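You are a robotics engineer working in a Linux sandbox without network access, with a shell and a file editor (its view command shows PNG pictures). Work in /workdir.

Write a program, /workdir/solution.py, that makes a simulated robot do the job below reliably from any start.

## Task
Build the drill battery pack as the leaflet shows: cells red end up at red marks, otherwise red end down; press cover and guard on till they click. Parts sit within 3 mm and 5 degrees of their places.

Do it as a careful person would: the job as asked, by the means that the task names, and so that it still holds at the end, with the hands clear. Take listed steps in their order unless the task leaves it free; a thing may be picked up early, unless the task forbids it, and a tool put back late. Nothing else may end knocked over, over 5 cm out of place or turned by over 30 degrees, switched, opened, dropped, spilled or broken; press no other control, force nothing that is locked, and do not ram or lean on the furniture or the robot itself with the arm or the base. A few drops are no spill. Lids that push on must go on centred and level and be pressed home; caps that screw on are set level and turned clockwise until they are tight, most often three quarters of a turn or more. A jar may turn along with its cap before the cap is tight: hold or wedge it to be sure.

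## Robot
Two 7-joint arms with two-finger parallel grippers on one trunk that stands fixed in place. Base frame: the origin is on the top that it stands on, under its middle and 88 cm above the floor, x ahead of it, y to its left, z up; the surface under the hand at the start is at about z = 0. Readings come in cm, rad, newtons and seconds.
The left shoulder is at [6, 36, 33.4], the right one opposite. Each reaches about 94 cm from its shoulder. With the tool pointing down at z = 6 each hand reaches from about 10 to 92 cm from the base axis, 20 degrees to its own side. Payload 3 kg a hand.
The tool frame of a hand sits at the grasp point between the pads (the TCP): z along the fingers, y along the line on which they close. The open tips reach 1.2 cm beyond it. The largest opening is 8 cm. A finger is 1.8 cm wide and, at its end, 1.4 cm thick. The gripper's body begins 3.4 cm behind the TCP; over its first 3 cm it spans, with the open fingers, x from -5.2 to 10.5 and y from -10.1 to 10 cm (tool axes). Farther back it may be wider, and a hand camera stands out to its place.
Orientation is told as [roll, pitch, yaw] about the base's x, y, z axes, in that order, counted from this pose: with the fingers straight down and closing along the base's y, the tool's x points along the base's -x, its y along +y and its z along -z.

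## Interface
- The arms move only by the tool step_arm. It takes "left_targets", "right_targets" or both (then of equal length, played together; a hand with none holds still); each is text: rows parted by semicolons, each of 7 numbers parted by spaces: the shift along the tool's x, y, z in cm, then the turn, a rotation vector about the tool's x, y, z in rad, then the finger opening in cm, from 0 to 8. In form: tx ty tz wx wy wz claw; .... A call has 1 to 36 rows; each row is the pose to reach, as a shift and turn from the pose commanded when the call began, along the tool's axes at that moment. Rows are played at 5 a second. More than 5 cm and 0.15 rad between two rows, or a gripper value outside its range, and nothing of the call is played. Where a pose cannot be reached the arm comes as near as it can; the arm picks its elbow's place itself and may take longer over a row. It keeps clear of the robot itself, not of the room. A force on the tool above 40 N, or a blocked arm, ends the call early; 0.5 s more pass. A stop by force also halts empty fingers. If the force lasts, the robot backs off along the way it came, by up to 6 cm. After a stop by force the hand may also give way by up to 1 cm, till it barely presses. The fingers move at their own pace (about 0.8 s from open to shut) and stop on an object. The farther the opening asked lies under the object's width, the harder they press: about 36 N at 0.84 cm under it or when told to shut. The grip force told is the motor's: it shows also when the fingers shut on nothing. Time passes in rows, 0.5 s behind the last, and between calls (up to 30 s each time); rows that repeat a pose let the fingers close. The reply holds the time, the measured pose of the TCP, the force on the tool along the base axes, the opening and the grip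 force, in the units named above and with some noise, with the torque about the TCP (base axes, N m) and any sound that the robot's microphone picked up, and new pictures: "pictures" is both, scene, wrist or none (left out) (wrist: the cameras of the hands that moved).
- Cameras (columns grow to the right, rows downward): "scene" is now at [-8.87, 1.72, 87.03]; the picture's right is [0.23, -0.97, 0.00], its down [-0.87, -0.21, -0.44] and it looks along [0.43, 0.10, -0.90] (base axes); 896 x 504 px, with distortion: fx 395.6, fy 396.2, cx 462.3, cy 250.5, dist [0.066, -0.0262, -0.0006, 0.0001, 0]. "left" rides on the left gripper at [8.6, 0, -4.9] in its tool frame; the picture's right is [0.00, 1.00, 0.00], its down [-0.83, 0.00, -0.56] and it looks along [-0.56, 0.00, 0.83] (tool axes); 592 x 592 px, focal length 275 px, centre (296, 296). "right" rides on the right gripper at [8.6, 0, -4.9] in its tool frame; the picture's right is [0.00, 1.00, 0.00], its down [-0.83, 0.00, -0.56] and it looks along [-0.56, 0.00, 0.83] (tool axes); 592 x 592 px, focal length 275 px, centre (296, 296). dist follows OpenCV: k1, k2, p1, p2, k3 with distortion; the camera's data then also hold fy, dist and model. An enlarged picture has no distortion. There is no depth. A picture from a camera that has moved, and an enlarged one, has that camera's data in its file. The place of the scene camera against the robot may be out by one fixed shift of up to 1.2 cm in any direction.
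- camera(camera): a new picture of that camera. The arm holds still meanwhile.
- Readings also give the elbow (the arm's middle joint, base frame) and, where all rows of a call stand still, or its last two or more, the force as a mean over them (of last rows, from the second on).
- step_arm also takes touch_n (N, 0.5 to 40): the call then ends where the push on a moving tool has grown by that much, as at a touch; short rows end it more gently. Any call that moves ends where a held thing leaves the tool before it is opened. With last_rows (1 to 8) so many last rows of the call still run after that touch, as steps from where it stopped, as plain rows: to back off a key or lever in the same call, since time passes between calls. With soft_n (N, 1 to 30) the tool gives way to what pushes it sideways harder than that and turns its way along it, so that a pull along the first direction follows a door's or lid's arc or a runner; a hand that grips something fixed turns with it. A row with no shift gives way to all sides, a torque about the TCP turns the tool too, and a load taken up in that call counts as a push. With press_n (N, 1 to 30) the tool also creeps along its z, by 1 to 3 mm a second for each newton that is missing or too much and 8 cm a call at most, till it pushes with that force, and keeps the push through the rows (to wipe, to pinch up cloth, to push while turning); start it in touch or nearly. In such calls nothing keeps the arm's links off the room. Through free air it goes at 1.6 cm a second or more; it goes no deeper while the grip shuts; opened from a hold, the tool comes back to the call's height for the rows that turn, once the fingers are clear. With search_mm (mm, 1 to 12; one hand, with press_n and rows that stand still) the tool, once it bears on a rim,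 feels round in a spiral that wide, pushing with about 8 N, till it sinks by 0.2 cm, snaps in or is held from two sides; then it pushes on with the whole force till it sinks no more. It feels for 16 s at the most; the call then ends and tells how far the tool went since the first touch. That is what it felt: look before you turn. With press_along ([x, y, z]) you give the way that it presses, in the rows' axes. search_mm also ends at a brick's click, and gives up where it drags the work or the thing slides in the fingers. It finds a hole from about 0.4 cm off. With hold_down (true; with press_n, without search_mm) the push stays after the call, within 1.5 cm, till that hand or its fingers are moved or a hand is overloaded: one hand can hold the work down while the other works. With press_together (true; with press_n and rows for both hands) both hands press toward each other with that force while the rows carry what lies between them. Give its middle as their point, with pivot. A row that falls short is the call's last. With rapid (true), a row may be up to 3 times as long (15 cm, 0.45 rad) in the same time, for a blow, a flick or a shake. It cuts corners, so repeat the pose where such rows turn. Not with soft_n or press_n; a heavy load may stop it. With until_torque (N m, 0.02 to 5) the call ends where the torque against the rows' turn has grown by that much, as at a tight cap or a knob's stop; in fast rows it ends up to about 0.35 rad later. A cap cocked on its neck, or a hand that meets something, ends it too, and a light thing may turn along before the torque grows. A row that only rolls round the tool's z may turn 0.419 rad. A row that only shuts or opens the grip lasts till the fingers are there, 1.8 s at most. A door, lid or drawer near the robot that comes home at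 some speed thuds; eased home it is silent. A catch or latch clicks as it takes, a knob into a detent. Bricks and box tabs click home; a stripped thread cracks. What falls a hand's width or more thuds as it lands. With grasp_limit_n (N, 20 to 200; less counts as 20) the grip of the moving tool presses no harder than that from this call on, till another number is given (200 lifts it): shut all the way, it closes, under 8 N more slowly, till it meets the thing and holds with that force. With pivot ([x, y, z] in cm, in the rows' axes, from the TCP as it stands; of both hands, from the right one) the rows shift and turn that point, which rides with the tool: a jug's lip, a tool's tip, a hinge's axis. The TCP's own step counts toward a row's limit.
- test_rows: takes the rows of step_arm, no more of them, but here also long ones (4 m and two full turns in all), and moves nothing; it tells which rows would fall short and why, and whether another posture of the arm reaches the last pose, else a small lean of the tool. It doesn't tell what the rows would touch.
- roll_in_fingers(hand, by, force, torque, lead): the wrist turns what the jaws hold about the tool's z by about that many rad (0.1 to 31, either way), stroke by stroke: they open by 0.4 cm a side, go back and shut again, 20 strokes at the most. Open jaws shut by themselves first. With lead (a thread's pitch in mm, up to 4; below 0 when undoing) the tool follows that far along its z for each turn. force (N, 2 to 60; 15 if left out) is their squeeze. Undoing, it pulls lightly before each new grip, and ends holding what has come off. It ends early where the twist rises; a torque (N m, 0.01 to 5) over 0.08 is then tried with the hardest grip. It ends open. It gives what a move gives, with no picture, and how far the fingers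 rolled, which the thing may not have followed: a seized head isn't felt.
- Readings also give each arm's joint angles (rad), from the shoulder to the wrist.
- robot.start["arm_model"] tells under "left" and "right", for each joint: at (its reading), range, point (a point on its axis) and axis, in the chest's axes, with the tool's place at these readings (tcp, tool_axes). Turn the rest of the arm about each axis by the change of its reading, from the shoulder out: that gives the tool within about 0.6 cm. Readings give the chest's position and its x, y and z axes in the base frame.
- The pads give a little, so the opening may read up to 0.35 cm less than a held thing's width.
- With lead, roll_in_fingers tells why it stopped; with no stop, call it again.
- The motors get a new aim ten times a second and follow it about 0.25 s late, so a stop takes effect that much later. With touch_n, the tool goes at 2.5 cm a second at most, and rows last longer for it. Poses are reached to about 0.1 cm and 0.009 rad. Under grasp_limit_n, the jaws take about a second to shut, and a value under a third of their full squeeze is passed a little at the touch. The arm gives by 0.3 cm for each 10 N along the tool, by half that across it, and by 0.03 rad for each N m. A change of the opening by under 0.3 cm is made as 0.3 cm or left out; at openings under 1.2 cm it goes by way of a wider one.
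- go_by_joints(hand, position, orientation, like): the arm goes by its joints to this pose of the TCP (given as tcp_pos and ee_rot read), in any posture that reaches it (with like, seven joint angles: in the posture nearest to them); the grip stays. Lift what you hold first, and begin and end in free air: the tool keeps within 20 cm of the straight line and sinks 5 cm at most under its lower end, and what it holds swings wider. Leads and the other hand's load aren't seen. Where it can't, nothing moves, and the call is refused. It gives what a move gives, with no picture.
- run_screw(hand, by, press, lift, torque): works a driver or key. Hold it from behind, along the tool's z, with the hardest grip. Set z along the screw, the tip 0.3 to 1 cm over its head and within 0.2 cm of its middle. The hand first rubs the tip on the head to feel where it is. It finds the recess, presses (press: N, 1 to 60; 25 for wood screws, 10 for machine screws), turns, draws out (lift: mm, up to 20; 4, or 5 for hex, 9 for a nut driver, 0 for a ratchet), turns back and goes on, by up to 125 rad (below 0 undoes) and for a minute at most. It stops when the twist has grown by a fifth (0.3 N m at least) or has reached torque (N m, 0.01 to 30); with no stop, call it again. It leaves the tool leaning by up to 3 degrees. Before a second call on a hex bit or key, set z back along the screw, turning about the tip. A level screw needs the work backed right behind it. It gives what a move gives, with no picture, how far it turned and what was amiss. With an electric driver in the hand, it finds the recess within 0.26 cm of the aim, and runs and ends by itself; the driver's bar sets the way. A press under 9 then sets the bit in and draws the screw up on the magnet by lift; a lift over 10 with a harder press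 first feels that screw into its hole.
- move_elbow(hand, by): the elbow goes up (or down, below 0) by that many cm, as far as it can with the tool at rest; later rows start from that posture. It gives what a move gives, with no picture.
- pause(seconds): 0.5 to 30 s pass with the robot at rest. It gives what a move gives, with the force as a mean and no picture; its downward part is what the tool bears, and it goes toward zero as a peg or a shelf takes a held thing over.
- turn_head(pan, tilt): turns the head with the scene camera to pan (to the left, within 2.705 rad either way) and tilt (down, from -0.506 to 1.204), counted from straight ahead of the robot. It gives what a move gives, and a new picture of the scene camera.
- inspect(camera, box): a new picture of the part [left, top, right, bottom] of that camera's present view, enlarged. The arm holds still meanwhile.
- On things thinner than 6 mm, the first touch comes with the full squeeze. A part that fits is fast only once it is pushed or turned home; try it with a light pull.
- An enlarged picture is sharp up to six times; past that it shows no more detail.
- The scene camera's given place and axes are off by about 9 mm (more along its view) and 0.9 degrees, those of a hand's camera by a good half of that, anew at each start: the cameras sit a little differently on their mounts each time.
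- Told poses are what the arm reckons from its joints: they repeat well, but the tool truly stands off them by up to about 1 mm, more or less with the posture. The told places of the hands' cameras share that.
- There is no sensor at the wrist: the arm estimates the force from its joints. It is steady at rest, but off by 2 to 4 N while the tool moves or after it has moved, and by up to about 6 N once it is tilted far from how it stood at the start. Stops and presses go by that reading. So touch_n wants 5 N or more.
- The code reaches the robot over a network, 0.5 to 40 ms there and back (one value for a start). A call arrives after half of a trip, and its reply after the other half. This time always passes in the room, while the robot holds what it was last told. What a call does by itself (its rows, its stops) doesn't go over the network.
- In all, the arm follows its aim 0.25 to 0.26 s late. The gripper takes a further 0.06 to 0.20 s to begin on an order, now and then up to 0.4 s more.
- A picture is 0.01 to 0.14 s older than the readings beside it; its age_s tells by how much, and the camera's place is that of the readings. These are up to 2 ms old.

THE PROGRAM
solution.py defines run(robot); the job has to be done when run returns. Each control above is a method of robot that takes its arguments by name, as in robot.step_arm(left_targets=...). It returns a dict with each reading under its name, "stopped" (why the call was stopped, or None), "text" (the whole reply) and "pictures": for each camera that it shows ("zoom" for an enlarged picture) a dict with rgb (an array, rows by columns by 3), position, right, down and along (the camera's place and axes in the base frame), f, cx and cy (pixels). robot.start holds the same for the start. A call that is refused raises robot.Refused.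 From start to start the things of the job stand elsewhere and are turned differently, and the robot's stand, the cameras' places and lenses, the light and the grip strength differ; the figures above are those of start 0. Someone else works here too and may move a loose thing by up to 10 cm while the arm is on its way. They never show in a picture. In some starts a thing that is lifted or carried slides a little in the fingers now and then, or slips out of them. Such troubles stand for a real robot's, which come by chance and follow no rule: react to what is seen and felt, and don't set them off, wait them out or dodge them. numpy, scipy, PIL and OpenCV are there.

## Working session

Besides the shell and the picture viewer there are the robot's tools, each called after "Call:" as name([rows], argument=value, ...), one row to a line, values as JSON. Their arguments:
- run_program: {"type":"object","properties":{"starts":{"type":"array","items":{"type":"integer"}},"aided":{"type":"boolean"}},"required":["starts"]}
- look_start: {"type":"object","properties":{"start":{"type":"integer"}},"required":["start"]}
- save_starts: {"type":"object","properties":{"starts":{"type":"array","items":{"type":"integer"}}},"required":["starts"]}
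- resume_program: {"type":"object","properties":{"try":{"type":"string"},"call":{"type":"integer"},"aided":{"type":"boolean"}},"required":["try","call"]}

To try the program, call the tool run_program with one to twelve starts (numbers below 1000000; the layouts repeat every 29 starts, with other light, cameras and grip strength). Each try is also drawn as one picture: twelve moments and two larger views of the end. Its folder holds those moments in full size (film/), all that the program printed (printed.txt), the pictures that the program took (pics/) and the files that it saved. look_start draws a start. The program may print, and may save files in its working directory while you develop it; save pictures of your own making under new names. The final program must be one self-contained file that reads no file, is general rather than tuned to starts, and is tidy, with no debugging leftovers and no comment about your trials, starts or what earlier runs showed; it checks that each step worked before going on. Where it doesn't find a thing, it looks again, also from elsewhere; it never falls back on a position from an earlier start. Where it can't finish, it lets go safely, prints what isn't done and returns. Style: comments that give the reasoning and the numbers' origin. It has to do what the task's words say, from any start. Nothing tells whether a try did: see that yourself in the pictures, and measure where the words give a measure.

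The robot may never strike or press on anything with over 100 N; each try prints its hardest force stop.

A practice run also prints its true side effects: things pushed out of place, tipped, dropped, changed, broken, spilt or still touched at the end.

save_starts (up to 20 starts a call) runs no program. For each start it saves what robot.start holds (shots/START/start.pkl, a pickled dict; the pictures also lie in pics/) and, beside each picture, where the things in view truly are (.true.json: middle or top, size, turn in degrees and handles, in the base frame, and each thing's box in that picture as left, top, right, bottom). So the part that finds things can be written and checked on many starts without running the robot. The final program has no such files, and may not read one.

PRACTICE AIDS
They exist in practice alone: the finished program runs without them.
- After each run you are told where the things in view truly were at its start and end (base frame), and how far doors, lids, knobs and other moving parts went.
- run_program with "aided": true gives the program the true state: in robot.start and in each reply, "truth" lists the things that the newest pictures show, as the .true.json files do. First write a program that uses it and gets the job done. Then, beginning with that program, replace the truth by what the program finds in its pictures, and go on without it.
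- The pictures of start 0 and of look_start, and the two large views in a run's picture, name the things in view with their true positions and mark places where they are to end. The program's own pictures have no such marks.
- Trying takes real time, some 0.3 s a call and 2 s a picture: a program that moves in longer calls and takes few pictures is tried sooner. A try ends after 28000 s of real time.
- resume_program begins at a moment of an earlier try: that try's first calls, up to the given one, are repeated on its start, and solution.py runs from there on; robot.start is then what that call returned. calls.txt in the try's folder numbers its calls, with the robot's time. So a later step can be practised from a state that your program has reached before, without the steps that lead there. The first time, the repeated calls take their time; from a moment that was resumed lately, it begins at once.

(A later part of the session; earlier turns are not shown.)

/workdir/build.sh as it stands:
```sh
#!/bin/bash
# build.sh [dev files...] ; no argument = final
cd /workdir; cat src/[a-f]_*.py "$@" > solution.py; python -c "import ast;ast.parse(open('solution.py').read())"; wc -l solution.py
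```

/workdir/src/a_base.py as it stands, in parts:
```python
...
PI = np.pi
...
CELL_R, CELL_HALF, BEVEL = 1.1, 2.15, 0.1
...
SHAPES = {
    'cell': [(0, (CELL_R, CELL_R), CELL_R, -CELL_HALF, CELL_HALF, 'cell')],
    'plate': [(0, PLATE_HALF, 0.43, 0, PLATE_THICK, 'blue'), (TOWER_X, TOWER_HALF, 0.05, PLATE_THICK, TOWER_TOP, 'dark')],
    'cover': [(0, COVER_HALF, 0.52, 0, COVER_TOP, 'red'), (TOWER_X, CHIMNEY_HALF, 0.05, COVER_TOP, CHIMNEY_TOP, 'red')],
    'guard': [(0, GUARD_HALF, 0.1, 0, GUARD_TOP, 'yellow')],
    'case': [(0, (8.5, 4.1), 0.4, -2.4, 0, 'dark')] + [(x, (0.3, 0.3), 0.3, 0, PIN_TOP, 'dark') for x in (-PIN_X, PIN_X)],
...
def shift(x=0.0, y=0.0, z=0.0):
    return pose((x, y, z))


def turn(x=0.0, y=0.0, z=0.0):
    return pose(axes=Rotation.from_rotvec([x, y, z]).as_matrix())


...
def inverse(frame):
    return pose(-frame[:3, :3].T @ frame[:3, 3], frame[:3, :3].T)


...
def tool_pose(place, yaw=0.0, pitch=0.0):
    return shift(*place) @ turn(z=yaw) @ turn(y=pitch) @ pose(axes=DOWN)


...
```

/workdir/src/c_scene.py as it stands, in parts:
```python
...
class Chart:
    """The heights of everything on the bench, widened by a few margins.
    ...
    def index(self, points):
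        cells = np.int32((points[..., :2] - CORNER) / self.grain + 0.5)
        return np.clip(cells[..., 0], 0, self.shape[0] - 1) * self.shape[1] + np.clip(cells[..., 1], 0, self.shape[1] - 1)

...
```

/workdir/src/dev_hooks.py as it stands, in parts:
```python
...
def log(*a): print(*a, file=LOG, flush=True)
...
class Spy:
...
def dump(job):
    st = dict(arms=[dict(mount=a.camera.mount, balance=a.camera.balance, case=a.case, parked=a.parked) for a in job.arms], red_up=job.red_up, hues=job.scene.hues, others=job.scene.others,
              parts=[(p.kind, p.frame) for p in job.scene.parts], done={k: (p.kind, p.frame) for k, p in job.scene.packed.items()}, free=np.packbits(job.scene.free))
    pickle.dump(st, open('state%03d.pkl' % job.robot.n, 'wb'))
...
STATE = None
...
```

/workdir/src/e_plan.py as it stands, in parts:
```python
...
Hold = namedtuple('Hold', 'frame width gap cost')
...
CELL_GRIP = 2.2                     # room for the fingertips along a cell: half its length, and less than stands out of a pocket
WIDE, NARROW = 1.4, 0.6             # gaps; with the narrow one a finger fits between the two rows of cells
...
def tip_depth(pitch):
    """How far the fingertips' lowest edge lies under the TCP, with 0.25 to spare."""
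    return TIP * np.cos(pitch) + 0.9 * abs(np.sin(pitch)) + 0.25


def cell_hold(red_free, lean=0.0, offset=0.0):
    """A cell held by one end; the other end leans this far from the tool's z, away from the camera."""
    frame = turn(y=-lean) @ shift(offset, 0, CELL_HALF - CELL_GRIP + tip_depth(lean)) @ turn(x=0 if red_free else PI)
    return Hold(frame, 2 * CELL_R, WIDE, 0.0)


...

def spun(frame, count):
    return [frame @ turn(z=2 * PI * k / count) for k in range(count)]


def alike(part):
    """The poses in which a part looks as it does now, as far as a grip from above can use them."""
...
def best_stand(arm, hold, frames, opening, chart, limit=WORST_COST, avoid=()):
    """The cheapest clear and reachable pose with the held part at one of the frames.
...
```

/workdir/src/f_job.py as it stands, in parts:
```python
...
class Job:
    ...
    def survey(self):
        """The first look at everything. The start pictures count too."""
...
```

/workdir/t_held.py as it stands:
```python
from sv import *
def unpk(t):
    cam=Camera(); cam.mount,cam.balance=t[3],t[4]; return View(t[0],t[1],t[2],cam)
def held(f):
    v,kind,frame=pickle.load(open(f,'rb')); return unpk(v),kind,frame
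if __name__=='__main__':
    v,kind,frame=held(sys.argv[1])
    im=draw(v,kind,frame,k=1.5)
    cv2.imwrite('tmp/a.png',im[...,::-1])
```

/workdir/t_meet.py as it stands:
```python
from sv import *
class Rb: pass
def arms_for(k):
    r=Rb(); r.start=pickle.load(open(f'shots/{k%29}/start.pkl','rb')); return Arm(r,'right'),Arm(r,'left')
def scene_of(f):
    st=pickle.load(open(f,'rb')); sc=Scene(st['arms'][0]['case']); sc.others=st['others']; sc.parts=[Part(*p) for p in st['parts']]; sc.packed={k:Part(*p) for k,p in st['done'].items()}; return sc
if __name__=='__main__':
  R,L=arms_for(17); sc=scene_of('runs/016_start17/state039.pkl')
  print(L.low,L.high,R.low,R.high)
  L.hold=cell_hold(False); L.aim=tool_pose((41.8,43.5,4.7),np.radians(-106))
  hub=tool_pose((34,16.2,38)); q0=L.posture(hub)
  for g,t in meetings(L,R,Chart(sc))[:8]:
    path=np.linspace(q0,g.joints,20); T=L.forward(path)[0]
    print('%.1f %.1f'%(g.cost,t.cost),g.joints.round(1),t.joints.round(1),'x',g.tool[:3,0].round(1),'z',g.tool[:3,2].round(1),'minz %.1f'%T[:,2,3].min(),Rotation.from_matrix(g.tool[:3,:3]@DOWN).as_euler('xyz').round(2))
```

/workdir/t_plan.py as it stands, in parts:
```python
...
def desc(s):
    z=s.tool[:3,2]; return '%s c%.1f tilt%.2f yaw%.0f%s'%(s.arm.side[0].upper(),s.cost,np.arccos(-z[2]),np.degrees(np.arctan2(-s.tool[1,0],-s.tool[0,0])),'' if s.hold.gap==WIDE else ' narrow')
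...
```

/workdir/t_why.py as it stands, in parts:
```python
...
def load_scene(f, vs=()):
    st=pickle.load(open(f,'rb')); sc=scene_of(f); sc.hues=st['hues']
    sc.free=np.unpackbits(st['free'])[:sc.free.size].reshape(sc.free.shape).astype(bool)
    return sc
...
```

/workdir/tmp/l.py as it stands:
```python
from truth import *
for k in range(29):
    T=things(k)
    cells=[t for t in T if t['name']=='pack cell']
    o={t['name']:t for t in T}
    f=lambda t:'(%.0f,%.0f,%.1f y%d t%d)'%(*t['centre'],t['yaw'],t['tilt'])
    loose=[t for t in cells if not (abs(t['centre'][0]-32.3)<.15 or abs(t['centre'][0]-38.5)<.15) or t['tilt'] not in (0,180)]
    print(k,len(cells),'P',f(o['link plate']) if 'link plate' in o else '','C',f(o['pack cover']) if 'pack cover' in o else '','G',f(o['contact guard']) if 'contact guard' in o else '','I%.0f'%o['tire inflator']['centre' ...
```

```bash
cd /workdir && python t_why.py runs/020_start0/state040.pkl 31.5 50.6 only
```

```text
r z [ 0.  0. -1.] gap 1.4 fing 2 hand 0 strain None link None cost inf
l z [ 0.  0. -1.] gap 1.4 fing 2 hand 0 strain 0.5 link 0 cost inf
r z [ 0.  0. -1.] gap 1.4 fing 2 hand 0 strain None link None cost inf
l z [ 0.  0. -1.] gap 1.4 fing 2 hand 0 strain 0.7 link 0 cost inf
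r z [-0.01 -0.2  -0.98] gap 1.4 fing 0 hand 0 strain None link None cost inf
l z [-0.01 -0.2  -0.98] gap 1.4 fing 0 hand 0 strain 0.5 link 0 cost inf
r z [ 0.01  0.2  -0.98] gap 1.4 fing 2 hand 0 strain None link None cost inf
l z [ 0.01  0.2  -0.98] gap 1.4 fing 2 hand 0 strain 0.8 link 0 cost inf
r z [-0.02 -0.41 -0.91] gap 1.4 fing 0 hand 0 strain None link None cost inf
l z [-0.02 -0.41 -0.91] gap 1.4 fing 0 hand 0 strain 0.1 link 0 cost inf
r z [ 0.02  0.41 -0.91] gap 1.4 fing 2 hand 0 strain None link None cost inf
l z [ 0.02  0.41 -0.91] gap 1.4 fing 2 hand 0 strain 0.9 link 3 cost inf
r z [-0.02 -0.56 -0.83] gap 1.4 fing 0 hand 0 strain None link None cost inf
l z [-0.02 -0.56 -0.83] gap 1.4 fing 0 hand 0 strain 0.1 link 0 cost inf
r z [ 0.02  0.56 -0.83] gap 1.4 fing 2 hand 0 strain None link None cost inf
l z [ 0.02  0.56 -0.83] gap 1.4 fing 2 hand 0 strain 1.2 link 5 cost inf
r z [-0.03 -0.72 -0.7 ] gap 1.4 fing 0 hand 0 strain None link None cost inf
l z [-0.03 -0.72 -0.7 ] gap 1.4 fing 0 hand 0 strain 0.1 link 0 cost inf
r z [ 0.03  0.72 -0.7 ] gap 1.4 fing 2 hand 0 strain 7.4 link 0 cost inf
l z [ 0.03  0.72 -0.7 ] gap 1.4 fing 2 hand 0 strain 0.9 link 0 cost inf
```

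View /workdir/tmp/a.png

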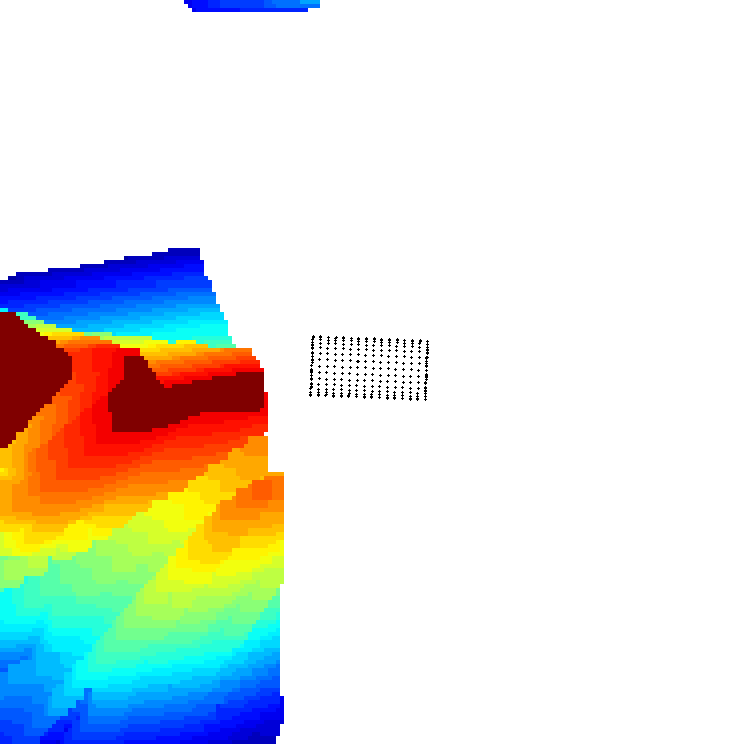

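```bash
cd /workdir
cat > src/dev_sv2.py <<'E'

def run(robot):
    try:
        job = Job(Spy(robot)); job.survey(); dump(job); log('END cpu %.0f' % time.process_time())
    except Exception: log(traceback.format_exc()); raise
E
./build.sh src/dev_hooks.py src/dev_sv2.py; python tmp/l.py | cut -c1-200 | head -40
```

```text
1587 solution.py
0 10 P (18,-5,3.0 y-19 t5) C (40,-9,4.5 y-94 t0) G (42,5,1.7 y141 t0) I10 (32,51,1.1 y177 t90) (47,39,1.1 y91 t90) (43,17,3.1 y23 t0)
1 10 P (21,-15,3.2 y59 t0) C (39,-18,4.5 y-95 t0) G (21,29,1.7 y-88 t0) I5 (44,44,2.2 y-126 t0) (43,37,3.1 y66 t0) (41,16,3.1 y-123 t0)
2 10 P (22,-9,3.2 y-164 t0) C (37,-9,4.5 y-90 t0) G (24,41,1.7 y108 t0)  (29,45,3.1 y-98 t0) (47,46,1.1 y90 t90) (43,38,3.1 y-40 t0) (46,15,1.1 y89 t90)
3 10 P (23,-16,3.2 y88 t0) C (38,-6,4.5 y83 t0) G (44,14,1.3 y-65 t15)  (36,20,3.1 y-80 t0)
4 10 P (22,-11,3.2 y17 t0) C (37,-9,4.5 y-90 t0) G (35,18,1.7 y53 t0)  (29,35,3.1 y-135 t0) (29,28,3.1 y154 t0) (44,37,2.2 y171 t0) (37,13,3.1 y-93 t0)
5 10 P (23,-11,3.2 y-169 t0) C (37,-9,4.5 y-90 t0) G (45,45,1.2 y-77 t21) I10 (28,44,3.1 y72 t0) (43,40,3.1 y-98 t0) (41,17,3.1 y-155 t0)
6 10 P (20,-7,3.1 y87 t13) C (40,-11,4.5 y88 t0) G (43,21,1.7 y87 t0)  (29,46,3.1 y121 t0) (42,46,3.1 y-89 t0) (38,17,3.1 y5 t0)
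7 10 P (20,-15,3.1 y158 t6) C (39,-18,4.5 y92 t0) G (24,17,1.7 y2 t0)  (46,20,1.1 y93 t90)
8 10 P (22,-16,3.2 y140 t0) C (37,-14,4.5 y-90 t0) G (28,-4,1.7 y-178 t0)  (29,46,1.1 y1 t90) (28,26,3.1 y23 t0) (39,44,2.2 y-10 t0) (47,37,1.1 y-90 t90) (37,13,3.1 y35 t0)
9 10 P (20,-11,3.2 y-122 t8) C (37,-9,4.5 y-90 t0) G (44,39,1.3 y-91 t27) I10 (38,52,1.1 y176 t90) (35,19,3.1 y-26 t0)
10 10 P (24,-12,3.2 y10 t0) C (40,-22,4.5 y96 t0) G (42,-8,1.7 y-86 t0)  (31,42,1.1 y-1 t90) (29,23,3.1 y93 t0) (29,18,3.1 y67 t0) (42,36,3.1 y53 t0) (42,31,3.1 y-115 t0) (46,14,1.1 y90 t90)
11 10 P (24,-12,3.2 y-107 t0) C (37,-13,4.5 y98 t0) G (36,1,1.7 y-9 t0)  (34,47,1.1 y-3 t90) (29,30,3.1 y-122 t0) (36,12,3.1 y-56 t0)
12 10 P (20,-7,3.2 y-25 t0) C (37,-9,4.5 y-90 t0) G (36,19,1.7 y-110 t0) I10 (29,34,3.1 y-150 t0) (46,41,1.1 y-90 t90) (42,16,3.1 y-66 t0)
13 10 P (24,-12,3.2 y136 t0) C (37,-9,4.5 y-90 t0) G (43,17,1.7 y-65 t0) I10 (30,51,1.1 y0 t90) (37,52,1.1 y-1 t90) (44,41,2.2 y-47 t0)
14 10 P (19,-11,3.0 y-26 t5) C (37,-9,4.5 y-90 t0) G (20,30,1.6 y32 t24) I10 (29,49,2.2 y60 t0) (29,34,3.1 y131 t0) (36,49,2.2 y-100 t0) (46,42,1.1 y88 t90) (40,18,3.1 y-55 t0)
15 10 P (22,-8,3.2 y114 t0) C (36,-11,4.5 y-87 t0) G (23,28,1.7 y-75 t0)  (29,44,3.1 y1 t0) (46,42,1.1 y-91 t90) (36,14,3.1 y178 t0)
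16 10 P (22,-16,3.2 y126 t0) C (37,-9,4.5 y-90 t0) G (23,0,1.7 y170 t0)  (30,49,2.2 y-75 t0) (40,16,3.1 y126 t0)
17 10 P (23,-8,3.2 y167 t0) C (37,-9,4.5 y-90 t0) G (37,6,1.7 y156 t0) I10 (28,46,3.1 y10 t0) (28,34,3.1 y33 t0) (29,30,3.1 y169 t0) (42,44,3.1 y-122 t0) (44,39,2.2 y143 t0) (36,16,3.1 y-68 t0)
18 10 P (24,-13,3.2 y54 t0) C (37,-14,4.5 y-90 t0) G (22,32,1.7 y-159 t0) I5 (29,40,3.1 y-148 t0) (29,28,3.1 y-17 t0) (42,40,3.1 y170 t0) (46,33,1.1 y90 t90) (41,11,3.1 y42 t0)
19 10 P (22,-12,3.2 y119 t0) C (38,-5,4.5 y93 t0) G (22,37,1.7 y123 t0) I10 (37,52,1.1 y-178 t90) (44,39,2.2 y74 t0) (35,17,3.1 y-108 t0)
20 10 P (22,-10,3.2 y-34 t0) C (37,-9,4.5 y-90 t0) G (44,15,1.3 y-33 t15) I10 (29,36,3.1 y129 t0) (37,49,2.2 y109 t0) (46,41,1.1 y91 t90) (46,24,1.1 y-90 t90)
21 10 P (26,-9,3.2 y-90 t0) C (37,-9,4.5 y-90 t0) G (36,13,1.7 y-75 t0) I10 (29,46,3.1 y-27 t0) (28,26,3.1 y-114 t0) (37,49,2.2 y-168 t0)
22 10 P (24,-4,3.2 y33 t0) C (37,-9,4.5 y-90 t0) G (43,9,1.7 y60 t0)  (36,49,2.2 y142 t0) (35,17,3.1 y157 t0)
23 10 P (20,-11,3.1 y-140 t6) C (39,-6,4.5 y-78 t0) G (41,14,1.7 y110 t0)  (30,49,2.2 y-66 t0) (28,31,3.1 y84 t0) (36,49,2.2 y-134 t0) (44,21,2.2 y-39 t0)
24 10 P (22,-16,3.2 y-167 t0) C (39,-19,4.5 y103 t0) G (36,2,1.7 y140 t0)  (38,39,2.2 y-8 t0) (44,29,2.2 y-170 t0) (43,14,3.1 y-155 t0)
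25 10 P (21,-11,3.2 y-132 t7) C (37,-9,4.5 y-90 t0) G (36,9,1.7 y-61 t0) I10 (37,49,2.2 y-85 t0)
26 10 P (22,-7,3.2 y-153 t0) C (37,-17,4.5 y101 t0) G (24,26,1.7 y68 t0) I10 (43,45,3.1 y-131 t0) (44,36,2.2 y-136 t0) (45,15,1.1 y-86 t90)
27 10 P (19,-8,3.0 y-43 t6) C (37,-9,4.5 y-90 t0) G (19,28,1.2 y86 t21) I10 (42,40,3.1 y-135 t0) (40,17,3.1 y3 t0)
28 10 P (19,-11,3.0 y33 t5) C (37,-9,4.5 y-90 t0) G (20,31,1.5 y29 t23) I10 (40,21,3.1 y-53 t0)
```

Call:
run_program(starts=[37,38,39,40,42,48,55,32])

```text
start 37: the program ran to its end; ended at 56 s after 39 calls; force stops 0; side effects: none; picture: runs/021_start37/film.png
truly, at the start (base frame, cm): pack cell middle [28.9, 46.5, 1.1], turned 1.0 degrees; pack cell middle [32.3, 34.6, 3.1], turned 90.0 degrees; pack cell middle [28.5, 26.4, 3.1], turned 23.0 degrees; pack cell middle [32.3, 24.2, 3.1], turned -90.0 degrees; pack cell middle [32.3, 19.0, 3.1], turned 90.0 degrees; pack cell middle [38.9, 44.2, 2.2], turned -10.0 degrees; pack cell middle [46.6, 36.7, 1.1], turned -90.0 degrees; pack cell middle [38.5, 29.4, 3.1], turned 90.0 degrees; pack cell middle [38.5, 24.2, 3.1], turned 90.0 degrees; pack cell middle [37.4, 13.2, 3.1], turned 35.0 degrees; link plate middle [22.2, -16.4, 3.2], turned 140.0 degrees; pack cover middle [37.4, -14.2, 4.5], turned -90.0 degrees; contact guard middle [27.7, -3.7, 1.7], turned -178.0 degrees; tire inflator plug middle [69.7, 10.0, 20.0], turned -90.0 degrees; tire inflator air chuck middle [54.0, -3.0, 14.3], turned -90.0 degrees; tire inflator middle [53.8, 5.0, 8.2], turned -90.0 degrees
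truly, at the end (base frame, cm): pack cell middle [28.9, 46.5, 1.1], turned 1.0 degrees; pack cell middle [32.3, 34.6, 3.1], turned 90.0 degrees; pack cell middle [28.5, 26.4, 3.1], turned 23.0 degrees; pack cell middle [32.3, 24.2, 3.1], turned -90.0 degrees; pack cell middle [32.3, 19.0, 3.1], turned 90.0 degrees; pack cell middle [38.9, 44.2, 2.2], turned -10.0 degrees; pack cell middle [46.6, 36.7, 1.1], turned -90.0 degrees; pack cell middle [38.5, 29.4, 3.1], turned 90.0 degrees; pack cell middle [38.5, 24.2, 3.1], turned 90.0 degrees; pack cell middle [37.4, 13.2, 3.1], turned 35.0 degrees; link plate middle [22.2, -16.4, 3.2], turned 140.0 degrees; pack cover middle [37.4, -14.2, 4.5], turned -90.0 degrees; contact guard middle [27.7, -3.7, 1.7], turned -178.0 degrees; battery case middle [27.8, 8.0, 3.8], turned -90.0 degrees; hydraulic press ram middle [57.0, 67.0, 26.8], slid to 0.0 (shut 0.0, open 7.0); battery job board middle [31.8, 8.0, 0.8], turned -90.0 degrees
truly, parts that move: hydraulic press ram slides from 0 (shut) to 70 (open) mm: 0 at the start, 0 to 0 on the way, 0 at the end; tire inflator pressure dial turns from 0 (shut) to 120 (open) degrees: 0 at the start, 0 to 0 on the way, 0 at the end; tire inflator start button slides from 0 (shut) to 4 (open) mm: -0 at the start, -0 to -0 on the way, -0 at the end; arbor press lever turns from 0 (shut) to 110 (open) degrees: -0 at the start, -0 to -0 on the way, -0 at the end

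start 38: the program ran to its end; ended at 54 s after 40 calls; force stops 0; side effects: none; picture: runs/021_start38/film.png
truly, at the start (base frame, cm): pack cell middle [32.3, 44.8, 3.1], turned -90.0 degrees; pack cell middle [32.3, 39.6, 3.1], turned 90.0 degrees; pack cell middle [32.3, 34.4, 3.1], turned -90.0 degrees; pack cell middle [32.3, 29.2, 3.1], turned -90.0 degrees; pack cell middle [32.3, 24.0, 3.1], turned 90.0 degrees; pack cell middle [38.0, 51.5, 1.1], turned 176.0 degrees; pack cell middle [38.5, 39.6, 3.1], turned -90.0 degrees; pack cell middle [38.5, 34.4, 3.1], turned 90.0 degrees; pack cell middle [38.5, 29.2, 3.1], turned 90.0 degrees; pack cell middle [34.9, 18.9, 3.1], turned -26.0 degrees; link plate middle [20.5, -10.9, 3.2], turned -122.0 degrees; pack cover middle [37.4, -9.2, 4.5], turned -90.0 degrees; contact guard middle [43.8, 39.3, 1.3], turned -90.0 degrees; tire inflator air chuck middle [54.0, 2.0, 14.3], turned -90.0 degrees; tire inflator plug middle [69.7, 15.0, 20.0], turned -90.0 degrees; tire inflator middle [53.8, 10.0, 8.2], turned -90.0 degrees
truly, at the end (base frame, cm): pack cell middle [32.3, 44.8, 3.1], turned -90.0 degrees; pack cell middle [32.3, 39.6, 3.1], turned 90.0 degrees; pack cell middle [32.3, 34.4, 3.1], turned -90.0 degrees; pack cell middle [32.3, 29.2, 3.1], turned -90.0 degrees; pack cell middle [32.3, 24.0, 3.1], turned 90.0 degrees; pack cell middle [38.0, 51.5, 1.1], turned 176.0 degrees; pack cell middle [38.5, 39.6, 3.1], turned -90.0 degrees; pack cell middle [38.5, 34.4, 3.1], turned 90.0 degrees; pack cell middle [38.5, 29.2, 3.1], turned 90.0 degrees; pack cell middle [34.9, 18.9, 3.1], turned -26.0 degrees; link plate middle [20.5, -10.9, 3.2], turned -122.0 degrees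; pack cover middle [37.4, -9.2, 4.5], turned -90.0 degrees; contact guard middle [43.8, 39.3, 1.3], turned -90.0 degrees; battery case middle [27.8, 13.0, 3.8], turned -90.0 degrees; battery job board middle [31.8, 13.0, 0.8], turned -90.0 degrees; tire inflator pressure dial middle [47.2, 15.5, 6.0], turned to 0.0 degrees (shut 0.0, open 120.0)
truly, parts that move: tire inflator start button slides from 0 (shut) to 4 (open) mm: -0 at the start, -0 to -0 on the way, -0 at the end; hydraulic press ram slides from 0 (shut) to 70 (open) mm: 0 at the start, 0 to 0 on the way, 0 at the end; tire inflator pressure dial turns from 0 (shut) to 120 (open) degrees: 0 at the start, 0 to 0 on the way, 0 at the end; arbor press lever turns from 0 (shut) to 110 (open) degrees: -0 at the start, -0 to -0 on the way, -0 at the end

start 39: the program ran to its end; ended at 58 s after 40 calls; force stops 0; side effects: none; picture: runs/021_start39/film.png
truly, at the start (base frame, cm): pack cell middle [30.9, 41.5, 1.1], turned -1.0 degrees; pack cell middle [32.3, 29.6, 3.1], turned 90.0 degrees; pack cell middle [28.7, 23.4, 3.1], turned 93.0 degrees; pack cell middle [29.1, 18.0, 3.1], turned 67.0 degrees; pack cell middle [32.3, 14.0, 3.1], turned 90.0 degrees; pack cell middle [41.6, 35.7, 3.1], turned 53.0 degrees; pack cell middle [41.9, 31.4, 3.1], turned -115.0 degrees; pack cell middle [38.5, 24.4, 3.1], turned 90.0 degrees; pack cell middle [38.5, 19.2, 3.1], turned 90.0 degrees; pack cell middle [46.0, 13.4, 1.1], turned 90.0 degrees; link plate middle [23.9, -11.7, 3.2], turned 10.0 degrees; pack cover middle [40.2, -22.4, 4.5], turned 96.0 degrees; contact guard middle [41.9, -7.6, 1.7], turned -86.0 degrees; tire inflator air chuck middle [54.0, -8.0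, 14.3], turned -90.0 degrees; tire inflator plug middle [69.7, 5.0, 20.0], turned -90.0 degrees; tire inflator pressure dial middle [47.2, 5.5, 6.0], turned to 0.0 degrees (shut 0.0, open 120.0)
truly, at the end (base frame, cm): pack cell middle [30.9, 41.5, 1.1], turned -1.0 degrees; pack cell middle [32.3, 29.6, 3.1], turned 90.0 degrees; pack cell middle [28.7, 23.4, 3.1], turned 93.0 degrees; pack cell middle [29.1, 18.0, 3.1], turned 67.0 degrees; pack cell middle [32.3, 14.0, 3.1], turned 90.0 degrees; pack cell middle [41.6, 35.7, 3.1], turned 53.0 degrees; pack cell middle [41.9, 31.4, 3.1], turned -115.0 degrees; pack cell middle [38.5, 24.4, 3.1], turned 90.0 degrees; pack cell middle [38.5, 19.2, 3.1], turned 90.0 degrees; pack cell middle [46.0, 13.4, 1.1], turned 90.0 degrees; link plate middle [23.9, -11.7, 3.2], turned 10.0 degrees; pack cover middle [40.2, -22.4, 4.5], turned 96.0 degrees; contact guard middle [41.9, -7.6, 1.7], turned -86.0 degrees; hydraulic press ram middle [57.0, 62.0, 26.8], slid to 0.0 (shut 0.0, open 7.0); battery case middle [27.8, 3.0, 3.8], turned -90.0 degrees; battery job board middle [31.8, 3.0, 0.8], turned -90.0 degrees
truly, parts that move: tire inflator pressure dial turns from 0 (shut) to 120 (open) degrees: 0 at the start, 0 to 0 on the way, 0 at the end; tire inflator start button slides from 0 (shut) to 4 (open) mm: -0 at the start, -0 to -0 on the way, -0 at the end; hydraulic press ram slides from 0 (shut) to 70 (open) mm: 0 at the start, 0 to 0 on the way, 0 at the end; arbor press lever turns from 0 (shut) to 110 (open) degrees: -0 at the start, -0 to -0 on the way, -0 at the end; arbor press ram slides from 0 (shut) to 60 (open) mm: -0 at the start, -0 to -0 on the way, -0 at the end

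start 40: the program ran to its end; ended at 54 s after 40 calls; force stops 0; side effects: none; picture: runs/021_start40/film.png
truly, at the start (base frame, cm): pack cell middle [34.5, 46.8, 1.1], turned -3.0 degrees; pack cell middle [32.3, 34.6, 3.1], turned 90.0 degrees; pack cell middle [28.6, 30.5, 3.1], turned -122.0 degrees; pack cell middle [32.3, 24.2, 3.1], turned -90.0 degrees; pack cell middle [32.3, 19.0, 3.1], turned 90.0 degrees; pack cell middle [38.5, 39.8, 3.1], turned -90.0 degrees; pack cell middle [38.5, 34.6, 3.1], turned -90.0 degrees; pack cell middle [38.5, 29.4, 3.1], turned 90.0 degrees; pack cell middle [38.5, 24.2, 3.1], turned 90.0 degrees; pack cell middle [36.1, 11.6, 3.1], turned -56.0 degrees; link plate middle [23.8, -11.6, 3.2], turned -107.0 degrees; pack cover middle [37.3, -13.3, 4.5], turned 98.0 degrees; contact guard middle [35.8, 0.7, 1.7], turned -9.0 degrees; tire inflator air chuck middle [54.0, -3.0, 14.3], turned -90.0 degrees; tire inflator plug middle [69.7, 10.0, 20.0], turned -90.0 degrees; hydraulic press ram middle [57.0, 67.0, 26.8], slid to 0.0 (shut 0.0, open 7.0)
truly, at the end (base frame, cm): pack cell middle [34.5, 46.8, 1.1], turned -3.0 degrees; pack cell middle [32.3, 34.6, 3.1], turned 90.0 degrees; pack cell middle [28.6, 30.5, 3.1], turned -122.0 degrees; pack cell middle [32.3, 24.2, 3.1], turned -90.0 degrees; pack cell middle [32.3, 19.0, 3.1], turned 90.0 degrees; pack cell middle [38.5, 39.8, 3.1], turned -90.0 degrees; pack cell middle [38.5, 34.6, 3.1], turned -90.0 degrees; pack cell middle [38.5, 29.4, 3.1], turned 90.0 degrees; pack cell middle [38.5, 24.2, 3.1], turned 90.0 degrees; pack cell middle [36.1, 11.6, 3.1], turned -56.0 degrees; link plate middle [23.8, -11.6, 3.2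], turned -107.0 degrees; pack cover middle [37.3, -13.3, 4.5], turned 98.0 degrees; contact guard middle [35.8, 0.7, 1.7], turned -9.0 degrees; battery case middle [27.8, 8.0, 3.8], turned -90.0 degrees; hydraulic press ram middle [57.0, 67.0, 26.8], slid to 0.0 (shut 0.0, open 7.0); battery job board middle [31.8, 8.0, 0.8], turned -90.0 degrees
truly, parts that move: hydraulic press ram slides from 0 (shut) to 70 (open) mm: 0 at the start, 0 to 0 on the way, 0 at the end; tire inflator start button slides from 0 (shut) to 4 (open) mm: -0 at the start, -0 to -0 on the way, -0 at the end; arbor press lever turns from 0 (shut) to 110 (open) degrees: -0 at the start, -0 to -0 on the way, -0 at the end; tire inflator pressure dial turns from 0 (shut) to 120 (open) degrees: 0 at the start, 0 to 0 on the way, 0 at the end; arbor press ram slides from 0 (shut) to 60 (open) mm: -0 at the start, -0 to -0 on the way, -0 at the end

start 42: the program ran to its end; ended at 55 s after 40 calls; force stops 0; side effects: none; picture: runs/021_start42/film.png
truly, at the start (base frame, cm): pack cell middle [30.2, 51.2, 1.1], turned 0.0 degrees; pack cell middle [32.3, 39.6, 3.1], turned 90.0 degrees; pack cell middle [32.3, 34.4, 3.1], turned -90.0 degrees; pack cell middle [32.3, 29.2, 3.1], turned -90.0 degrees; pack cell middle [32.3, 24.0, 3.1], turned 90.0 degrees; pack cell middle [36.8, 51.5, 1.1], turned -1.0 degrees; pack cell middle [44.2, 40.6, 2.2], turned -47.0 degrees; pack cell middle [38.5, 34.4, 3.1], turned 90.0 degrees; pack cell middle [38.5, 29.2, 3.1], turned 90.0 degrees; pack cell middle [38.5, 24.0, 3.1], turned -90.0 degrees; link plate middle [23.5, -11.9, 3.2], turned 136.0 degrees; pack cover middle [37.4, -9.2, 4.5], turned -90.0 degrees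; contact guard middle [42.9, 17.2, 1.7], turned -65.0 degrees; tire inflator plug middle [69.7, 15.0, 20.0], turned -90.0 degrees; tire inflator air chuck middle [54.0, 2.0, 14.3], turned -90.0 degrees; hydraulic press ram middle [57.0, 72.0, 26.8], slid to 0.0 (shut 0.0, open 7.0)
truly, at the end (base frame, cm): pack cell middle [30.2, 51.2, 1.1], turned 0.0 degrees; pack cell middle [32.3, 39.6, 3.1], turned 90.0 degrees; pack cell middle [32.3, 34.4, 3.1], turned -90.0 degrees; pack cell middle [32.3, 29.2, 3.1], turned -90.0 degrees; pack cell middle [32.3, 24.0, 3.1], turned 90.0 degrees; pack cell middle [36.8, 51.5, 1.1], turned -1.0 degrees; pack cell middle [44.2, 40.6, 2.2], turned -47.0 degrees; pack cell middle [38.5, 34.4, 3.1], turned 90.0 degrees; pack cell middle [38.5, 29.2, 3.1], turned 90.0 degrees; pack cell middle [38.5, 24.0, 3.1], turned -90.0 degrees; link plate middle [23.5, -11.9, 3.2], turned 136.0 degrees; pack cover middle [37.4, -9.2, 4.5], turned -90.0 degrees; contact guard middle [42.9, 17.2, 1.7], turned -65.0 degrees; battery case middle [27.8, 13.0, 3.8], turned -90.0 degrees; battery job board middle [31.8, 13.0, 0.8], turned -90.0 degrees; tire inflator pressure dial middle [47.2, 15.5, 6.0], turned to 0.0 degrees (shut 0.0, open 120.0)
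truly, parts that move: hydraulic press ram slides from 0 (shut) to 70 (open) mm: 0 at the start, 0 to 0 on the way, 0 at the end; tire inflator pressure dial turns from 0 (shut) to 120 (open) degrees: 0 at the start, 0 to 0 on the way, 0 at the end; tire inflator start button slides from 0 (shut) to 4 (open) mm: -0 at the start, -0 to -0 on the way, -0 at the end; bench vise moving jaw slides from -40 (shut) to 59 (open) mm: 0 at the start, 0 to 0 on the way, 0 at the end

start 48: the program ran to its end; ended at 54 s after 40 calls; force stops 0; side effects: none; picture: runs/021_start48/film.png
truly, at the start (base frame, cm): pack cell middle [32.3, 44.8, 3.1], turned -90.0 degrees; pack cell middle [32.3, 39.6, 3.1], turned 90.0 degrees; pack cell middle [32.3, 34.4, 3.1], turned -90.0 degrees; pack cell middle [32.3, 29.2, 3.1], turned -90.0 degrees; pack cell middle [32.3, 24.0, 3.1], turned 90.0 degrees; pack cell middle [36.6, 51.9, 1.1], turned -178.0 degrees; pack cell middle [44.3, 39.2, 2.2], turned 74.0 degrees; pack cell middle [38.5, 34.4, 3.1], turned 90.0 degrees; pack cell middle [38.5, 29.2, 3.1], turned 90.0 degrees; pack cell middle [35.0, 17.2, 3.1], turned -108.0 degrees; link plate middle [22.5, -12.3, 3.2], turned 119.0 degrees; pack cover middle [37.9, -5.4, 4.5], turned 93.0 degrees; contact guard middle [22.3, 37.1, 1.7], turned 123.0 degrees; tire inflator air chuck middle [54.0, 2.0, 14.3], turned -90.0 degrees; tire inflator plug middle [69.7, 15.0, 20.0], turned -90.0 degrees; ball pressurizer cap middle [65.0, 37.0, 22.8], turned 90.0 degrees
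truly, at the end (base frame, cm): pack cell middle [32.3, 44.8, 3.1], turned -90.0 degrees; pack cell middle [32.3, 39.6, 3.1], turned 90.0 degrees; pack cell middle [32.3, 34.4, 3.1], turned -90.0 degrees; pack cell middle [32.3, 29.2, 3.1], turned -90.0 degrees; pack cell middle [32.3, 24.0, 3.1], turned 90.0 degrees; pack cell middle [36.6, 51.9, 1.1], turned -178.0 degrees; pack cell middle [44.3, 39.2, 2.2], turned 74.0 degrees; pack cell middle [38.5, 34.4, 3.1], turned 90.0 degrees; pack cell middle [38.5, 29.2, 3.1], turned 90.0 degrees; pack cell middle [35.0, 17.2, 3.1], turned -108.0 degrees; link plate middle [22.5, -12.3, 3.2], turned 119.0 degrees; pack cover middle [37.9, -5.4, 4.5], turned 93.0 degrees; contact guard middle [22.3, 37.1, 1.7], turned 123.0 degrees; battery case middle [27.8, 13.0, 3.8], turned -90.0 degrees; battery job board middle [31.8, 13.0, 0.8], turned -90.0 degrees; tire inflator pressure dial middle [47.2, 15.5, 6.0], turned to 0.0 degrees (shut 0.0, open 120.0)
truly, parts that move: hydraulic press ram slides from 0 (shut) to 70 (open) mm: 0 at the start, 0 to 0 on the way, 0 at the end; tire inflator start button slides from 0 (shut) to 4 (open) mm: -0 at the start, -0 to -0 on the way, -0 at the end; tire inflator pressure dial turns from 0 (shut) to 120 (open) degrees: 0 at the start, 0 to 0 on the way, 0 at the end; arbor press lever turns from 0 (shut) to 110 (open) degrees: -0 at the start, -0 to -0 on the way, -0 at the end; bench vise moving jaw slides from -40 (shut) to 59 (open) mm: 0 at the start, 0 to 0 on the way, 0 at the end

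start 55: the program ran to its end; ended at 53 s after 39 calls; force stops 0; side effects: none; picture: runs/021_start55/film.png
truly, at the start (base frame, cm): pack cell middle [32.3, 44.8, 3.1], turned -90.0 degrees; pack cell middle [32.3, 39.6, 3.1], turned 90.0 degrees; pack cell middle [32.3, 34.4, 3.1], turned -90.0 degrees; pack cell middle [32.3, 29.2, 3.1], turned -90.0 degrees; pack cell middle [32.3, 24.0, 3.1], turned 90.0 degrees; pack cell middle [42.9, 45.3, 3.1], turned -130.0 degrees; pack cell middle [44.3, 35.6, 2.2], turned -136.0 degrees; pack cell middle [38.5, 34.4, 3.1], turned 90.0 degrees; pack cell middle [38.5, 29.2, 3.1], turned 90.0 degrees; pack cell middle [45.3, 15.3, 1.1], turned -86.0 degrees; link plate middle [21.9, -6.7, 3.2], turned -153.0 degrees; pack cover middle [37.4, -17.1, 4.5], turned 101.0 degrees; contact guard middle [23.5, 26.4, 1.7], turned 68.0 degrees; tire inflator plug middle [69.7, 15.0, 20.0], turned -90.0 degrees; tire inflator air chuck middle [54.0, 2.0, 14.3], turned -90.0 degrees; tire inflator cord middle [66.7, 11.3, 5.5]
truly, at the end (base frame, cm): pack cell middle [32.3, 44.8, 3.1], turned -90.0 degrees; pack cell middle [32.3, 39.6, 3.1], turned 90.0 degrees; pack cell middle [32.3, 34.4, 3.1], turned -90.0 degrees; pack cell middle [32.3, 29.2, 3.1], turned -90.0 degrees; pack cell middle [32.3, 24.0, 3.1], turned 90.0 degrees; pack cell middle [42.9, 45.3, 3.1], turned -130.0 degrees; pack cell middle [44.3, 35.6, 2.2], turned -136.0 degrees; pack cell middle [38.5, 34.4, 3.1], turned 90.0 degrees; pack cell middle [38.5, 29.2, 3.1], turned 90.0 degrees; pack cell middle [45.3, 15.3, 1.1], turned -86.0 degrees; link plate middle [21.9, -6.7, 3.2], turned -153.0 degrees; pack cover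 middle [37.4, -17.1, 4.5], turned 101.0 degrees; contact guard middle [23.5, 26.4, 1.7], turned 68.0 degrees; battery case middle [27.8, 13.0, 3.8], turned -90.0 degrees; battery job board middle [31.8, 13.0, 0.8], turned -90.0 degrees; tire inflator pressure dial middle [47.2, 15.5, 6.0], turned to 0.0 degrees (shut 0.0, open 120.0)
truly, parts that move: tire inflator start button slides from 0 (shut) to 4 (open) mm: -0 at the start, -0 to -0 on the way, -0 at the end; tire inflator pressure dial turns from 0 (shut) to 120 (open) degrees: 0 at the start, 0 to 0 on the way, 0 at the end; hydraulic press ram slides from 0 (shut) to 70 (open) mm: 0 at the start, 0 to 0 on the way, 0 at the end; bench vise moving jaw slides from -40 (shut) to 59 (open) mm: 0 at the start, 0 to 0 on the way, 0 at the end

start 32: the program ran to its end; ended at 53 s after 39 calls; force stops 0; side effects: none; picture: runs/021_start32/film.png
truly, at the start (base frame, cm): pack cell middle [32.3, 44.8, 3.1], turned -90.0 degrees; pack cell middle [32.3, 39.6, 3.1], turned 90.0 degrees; pack cell middle [32.3, 34.4, 3.1], turned -90.0 degrees; pack cell middle [32.3, 29.2, 3.1], turned -90.0 degrees; pack cell middle [32.3, 24.0, 3.1], turned 90.0 degrees; pack cell middle [38.5, 44.8, 3.1], turned -90.0 degrees; pack cell middle [38.5, 39.6, 3.1], turned -90.0 degrees; pack cell middle [38.5, 34.4, 3.1], turned 90.0 degrees; pack cell middle [38.5, 29.2, 3.1], turned 90.0 degrees; pack cell middle [36.4, 20.0, 3.1], turned -80.0 degrees; link plate middle [22.8, -16.3, 3.2], turned 88.0 degrees; pack cover middle [37.9, -6.1, 4.5], turned 83.0 degrees; contact guard middle [44.5, 13.7, 1.3], turned -65.0 degrees; tire inflator air chuck middle [54.0, 2.0, 14.3], turned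 -90.0 degrees; hydraulic press ram middle [57.0, 72.0, 26.8], slid to 0.0 (shut 0.0, open 7.0); tire inflator middle [53.8, 10.0, 8.2], turned -90.0 degrees
truly, at the end (base frame, cm): pack cell middle [32.3, 44.8, 3.1], turned -90.0 degrees; pack cell middle [32.3, 39.6, 3.1], turned 90.0 degrees; pack cell middle [32.3, 34.4, 3.1], turned -90.0 degrees; pack cell middle [32.3, 29.2, 3.1], turned -90.0 degrees; pack cell middle [32.3, 24.0, 3.1], turned 90.0 degrees; pack cell middle [38.5, 44.8, 3.1], turned -90.0 degrees; pack cell middle [38.5, 39.6, 3.1], turned -90.0 degrees; pack cell middle [38.5, 34.4, 3.1], turned 90.0 degrees; pack cell middle [38.5, 29.2, 3.1], turned 90.0 degrees; pack cell middle [36.4, 20.0, 3.1], turned -80.0 degrees; link plate middle [22.8, -16.3, 3.2], turned 88.0 degrees; pack cover middle [37.9, -6.1, 4.5], turned 83.0 degrees; contact guard middle [44.5, 13.7, 1.3], turned -65.0 degrees; battery case middle [27.8, 13.0, 3.8], turned -90.0 degrees; battery job board middle [31.8, 13.0, 0.8], turned -90.0 degrees; tire inflator pressure dial middle [47.2, 15.5, 6.0], turned to 0.0 degrees (shut 0.0, open 120.0)
truly, parts that move: hydraulic press ram slides from 0 (shut) to 70 (open) mm: 0 at the start, 0 to 0 on the way, 0 at the end; tire inflator start button slides from 0 (shut) to 4 (open) mm: -0 at the start, -0 to -0 on the way, -0 at the end; arbor press lever turns from 0 (shut) to 110 (open) degrees: -0 at the start, -0 to -0 on the way, -0 at the end; tire inflator pressure dial turns from 0 (shut) to 120 (open) degrees: 0 at the start, 0 to 0 on the way, 0 at the end; bench vise moving jaw slides from -40 (shut) to 59 (open) mm: 0 at the start, 0 to 0 on the way, 0 at the end
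```

```bash
cd /workdir && grep -h found runs/021_*/log.txt | cut -c1-60 && python - <<'E'
import re
s=open('src/e_plan.py').read()
old=s[s.index("def cell_hold("):s.index("def spun(")]
new='''def cell_hold(red_free, lean=0.0, offset=0.0, grip=CELL_GRIP):
    """A cell held by one end; the other end leans this far from the tool's z, away from the camera."""
    frame = turn(y=-lean) @ shift(offset, 0, CELL_HALF - grip + tip_depth(lean)) @ turn(x=0 if red_free else PI)
    return Hold(frame, 2 * CELL_R, WIDE, 0.0)


def holds(part):
    """The ways to hold a part as it lies. Leaning gains reach and room; a deep grip outlasts a slide."""
    if part.kind == 'cell' and part.upright:
        ways = [cell_hold(part.frame[2, 2] < 0, lean)._replace(cost=4 * lean ** 2 + 2 * (lean < 0))
                for lean in (0, 0.25, -0.2, 0.45, 0.65)]
    elif part.kind == 'cell':
        ways = [cell_hold(red_free, PI / 2 - pitch, tip_depth(pitch) - CELL_R + rise, grip)
                ._replace(cost=2 * pitch ** 2 + 4 * rise + 2 * (CELL_GRIP - grip))
                for pitch, rise, grip, red_free in product((0, 0.15, 0.25, 0.33, 0.42, 0.6, 0.8), (0, 0.3), (CELL_GRIP, 1.6), (False, True))]
    else:
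        x, half, _, low, high, _ = SHAPES[part.kind][-1]    # the tower, the chimney or the guard itself
        rises = (0, 0.35, 0.6) if part.kind == 'guard' else (0,)
        ways = [Hold(inverse(tool_pose((x, 0, max(high - 2, low + tip_depth(pitch)) + rise), quarter * PI / 2, pitch)),
                     2 * half[1 - quarter % 2], WIDE, 4 * pitch ** 2 + 4 * rise)
                for pitch, rise, quarter in product((0, 0.25, -0.25, 0.45, -0.45, 0.65), rises, range(4))]
    return ways + [way._replace(gap=NARROW, cost=way.cost + 3) for way in ways]


'''
open('src/e_plan.py','w').write(s.replace(old,new))
E
cat > t_hard.py <<'E'
# best pick of every hard part, per state
from t_why import *
exec(open('/workdir/src/f_job.py').read())
from t_plan import desc
for f in sys.argv[1:]:
    k=int(f.split('start')[1].split('/')[0]); sc=load_scene(f); arms=arms_for(k)
    sc.parts=[p for p in sc.parts if p.kind!='cell' or not p.upright]
    ch=Chart(sc)
    for p in sc.parts:
        if p.kind in('cell','guard'):
            c=[(s.cost+h.cost,s) for h in holds(p) for a in arms for s in [best_stand(a,h,alike(p),h.width+h.gap,ch)] if s.arm]
            c.sort(key=lambda e:e[0])
            print(k%29,p.kind,p.frame[:3,3].round(1),len(c),[('%.1f'%x,desc(s),'%.1f'%s.hold.cost) for x,s in c[:2]])
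E
python t_hard.py runs/020_*/state040.pkl runs/021_*/state*.pkl
```

```text
 found True [('co', 37.9, -6.1, 1.0), ('pl', 22.8, -16.3, 1.
 found True [('co', 37.5, -14.2, 1.0), ('pl', 22.2, -16.4, 1
 found True [('co', 37.5, -9.2, 1.0), ('pl', 20.8, -11.0, 0.
 found True [('co', 40.3, -22.4, 1.0), ('pl', 23.9, -11.7, 1
 found True [('co', 37.4, -13.3, 1.0), ('pl', 23.8, -11.6, 1
 found True [('co', 37.4, -9.3, 1.0), ('pl', 23.4, -11.9, 1.
 found True [('co', 37.9, -5.4, 1.0), ('pl', 22.5, -12.3, 1.
 found True [('co', 37.4, -17.1, 1.0), ('pl', 21.9, -6.7, 1.
0 guard [41.7  4.6  0.9] 26 [('5.5', 'R c1.4 tilt0.65 yaw141', '4.1'), ('6.5', 'R c3.4 tilt0.65 yaw141', '3.1')]
0 cell [31.5 50.6  1.1] 9 [('3.0', 'L c1.6 tilt0.34 yaw86', '1.4'), ('3.5', 'L c2.2 tilt0.26 yaw86', '1.3')]
0 cell [47.  39.3  1.1] 36 [('0.6', 'L c0.6 tilt0.00 yaw1', '0.0'), ('0.6', 'L c0.6 tilt0.15 yaw1', '0.0')]
2 guard [23.9 41.4  0.9] 16 [('5.3', 'L c3.6 tilt0.65 yaw18', '1.7'), ('6.7', 'L c3.6 tilt0.65 yaw18', '3.1')]
2 cell [47.  45.9  1.1] 16 [('4.4', 'L c1.9 tilt0.26 yaw-1', '2.5'), ('5.3', 'L c2.7 tilt0.34 yaw-1', '2.6')]
2 cell [46.  14.9  1.1] 0 []
3 guard [44.4 13.8  0.5] 0 []
8 guard [27.7 -3.7  0.9] 28 [('2.0', 'R c1.8 tilt0.25 yaw-89', '0.2'), ('2.0', 'L c1.8 tilt0.25 yaw-89', '0.2')]
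8 cell [28.9 46.5  1.1] 0 []
8 cell [46.6 36.6  1.1] 36 [('1.6', 'L c1.6 tilt0.00 yaw1', '0.0'), ('1.7', 'L c1.6 tilt0.15 yaw1', '0.0')]
9 guard [43.4 39.3  0.6] 25 [('1.4', 'L c0.6 tilt0.02 yaw-1', '0.8'), ('1.9', 'L c1.1 tilt0.02 yaw179', '0.8')]
9 cell [37.9 51.5  1. ] 28 [('1.4', 'L c1.3 tilt0.25 yaw85', '0.1'), ('2.0', 'L c1.9 tilt0.15 yaw85', '0.0')]
10 guard [41.9 -7.5  0.9] 0 []
10 cell [30.8 41.5  1.1] 20 [('1.9', 'R c1.7 tilt0.33 yaw89', '0.2'), ('3.0', 'R c1.7 tilt0.25 yaw89', '1.3')]
10 cell [46.  13.5  1.1] 24 [('1.9', 'L c1.7 tilt0.33 yaw0', '0.2'), ('3.0', 'L c1.7 tilt0.25 yaw0', '1.3')]
11 guard [35.8  0.7  0.9] 0 []
11 cell [34.5 46.8  1.1] 15 [('3.1', 'L c1.7 tilt0.33 yaw87', '1.4'), ('3.7', 'L c2.4 tilt0.25 yaw87', '1.3')]
13 guard [43.  17.1  0.9] 22 [('6.0', 'R c4.3 tilt0.65 yaw-155', '1.7'), ('6.0', 'L c4.3 tilt0.65 yaw-155', '1.7')]
13 cell [30.2 51.2  1.1] 1 [('17.2', 'L c14.6 tilt0.26 yaw89', '2.5')]
13 cell [36.8 51.4  1.1] 20 [('2.3', 'L c2.1 tilt0.33 yaw89', '0.2'), ('2.8', 'L c1.4 tilt0.33 yaw89', '1.4')]
19 guard [22.2 37.1  0.9] 24 [('2.4', 'R c0.7 tilt0.65 yaw-57', '1.7'), ('2.5', 'R c1.7 tilt0.45 yaw-57', '0.8')]
19 cell [36.5 51.8  1.1] 9 [('5.2', 'L c2.6 tilt0.34 yaw91', '2.6'), ('5.6', 'L c4.2 tilt0.33 yaw93', '1.4')]
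26 guard [23.5 26.4  0.9] 58 [('1.2', 'R c1.2 tilt0.00 yaw68', '0.0'), ('1.2', 'R c1.2 tilt0.00 yaw-112', '0.0')]
26 cell [45.3 15.3  1.1] 0 []
```

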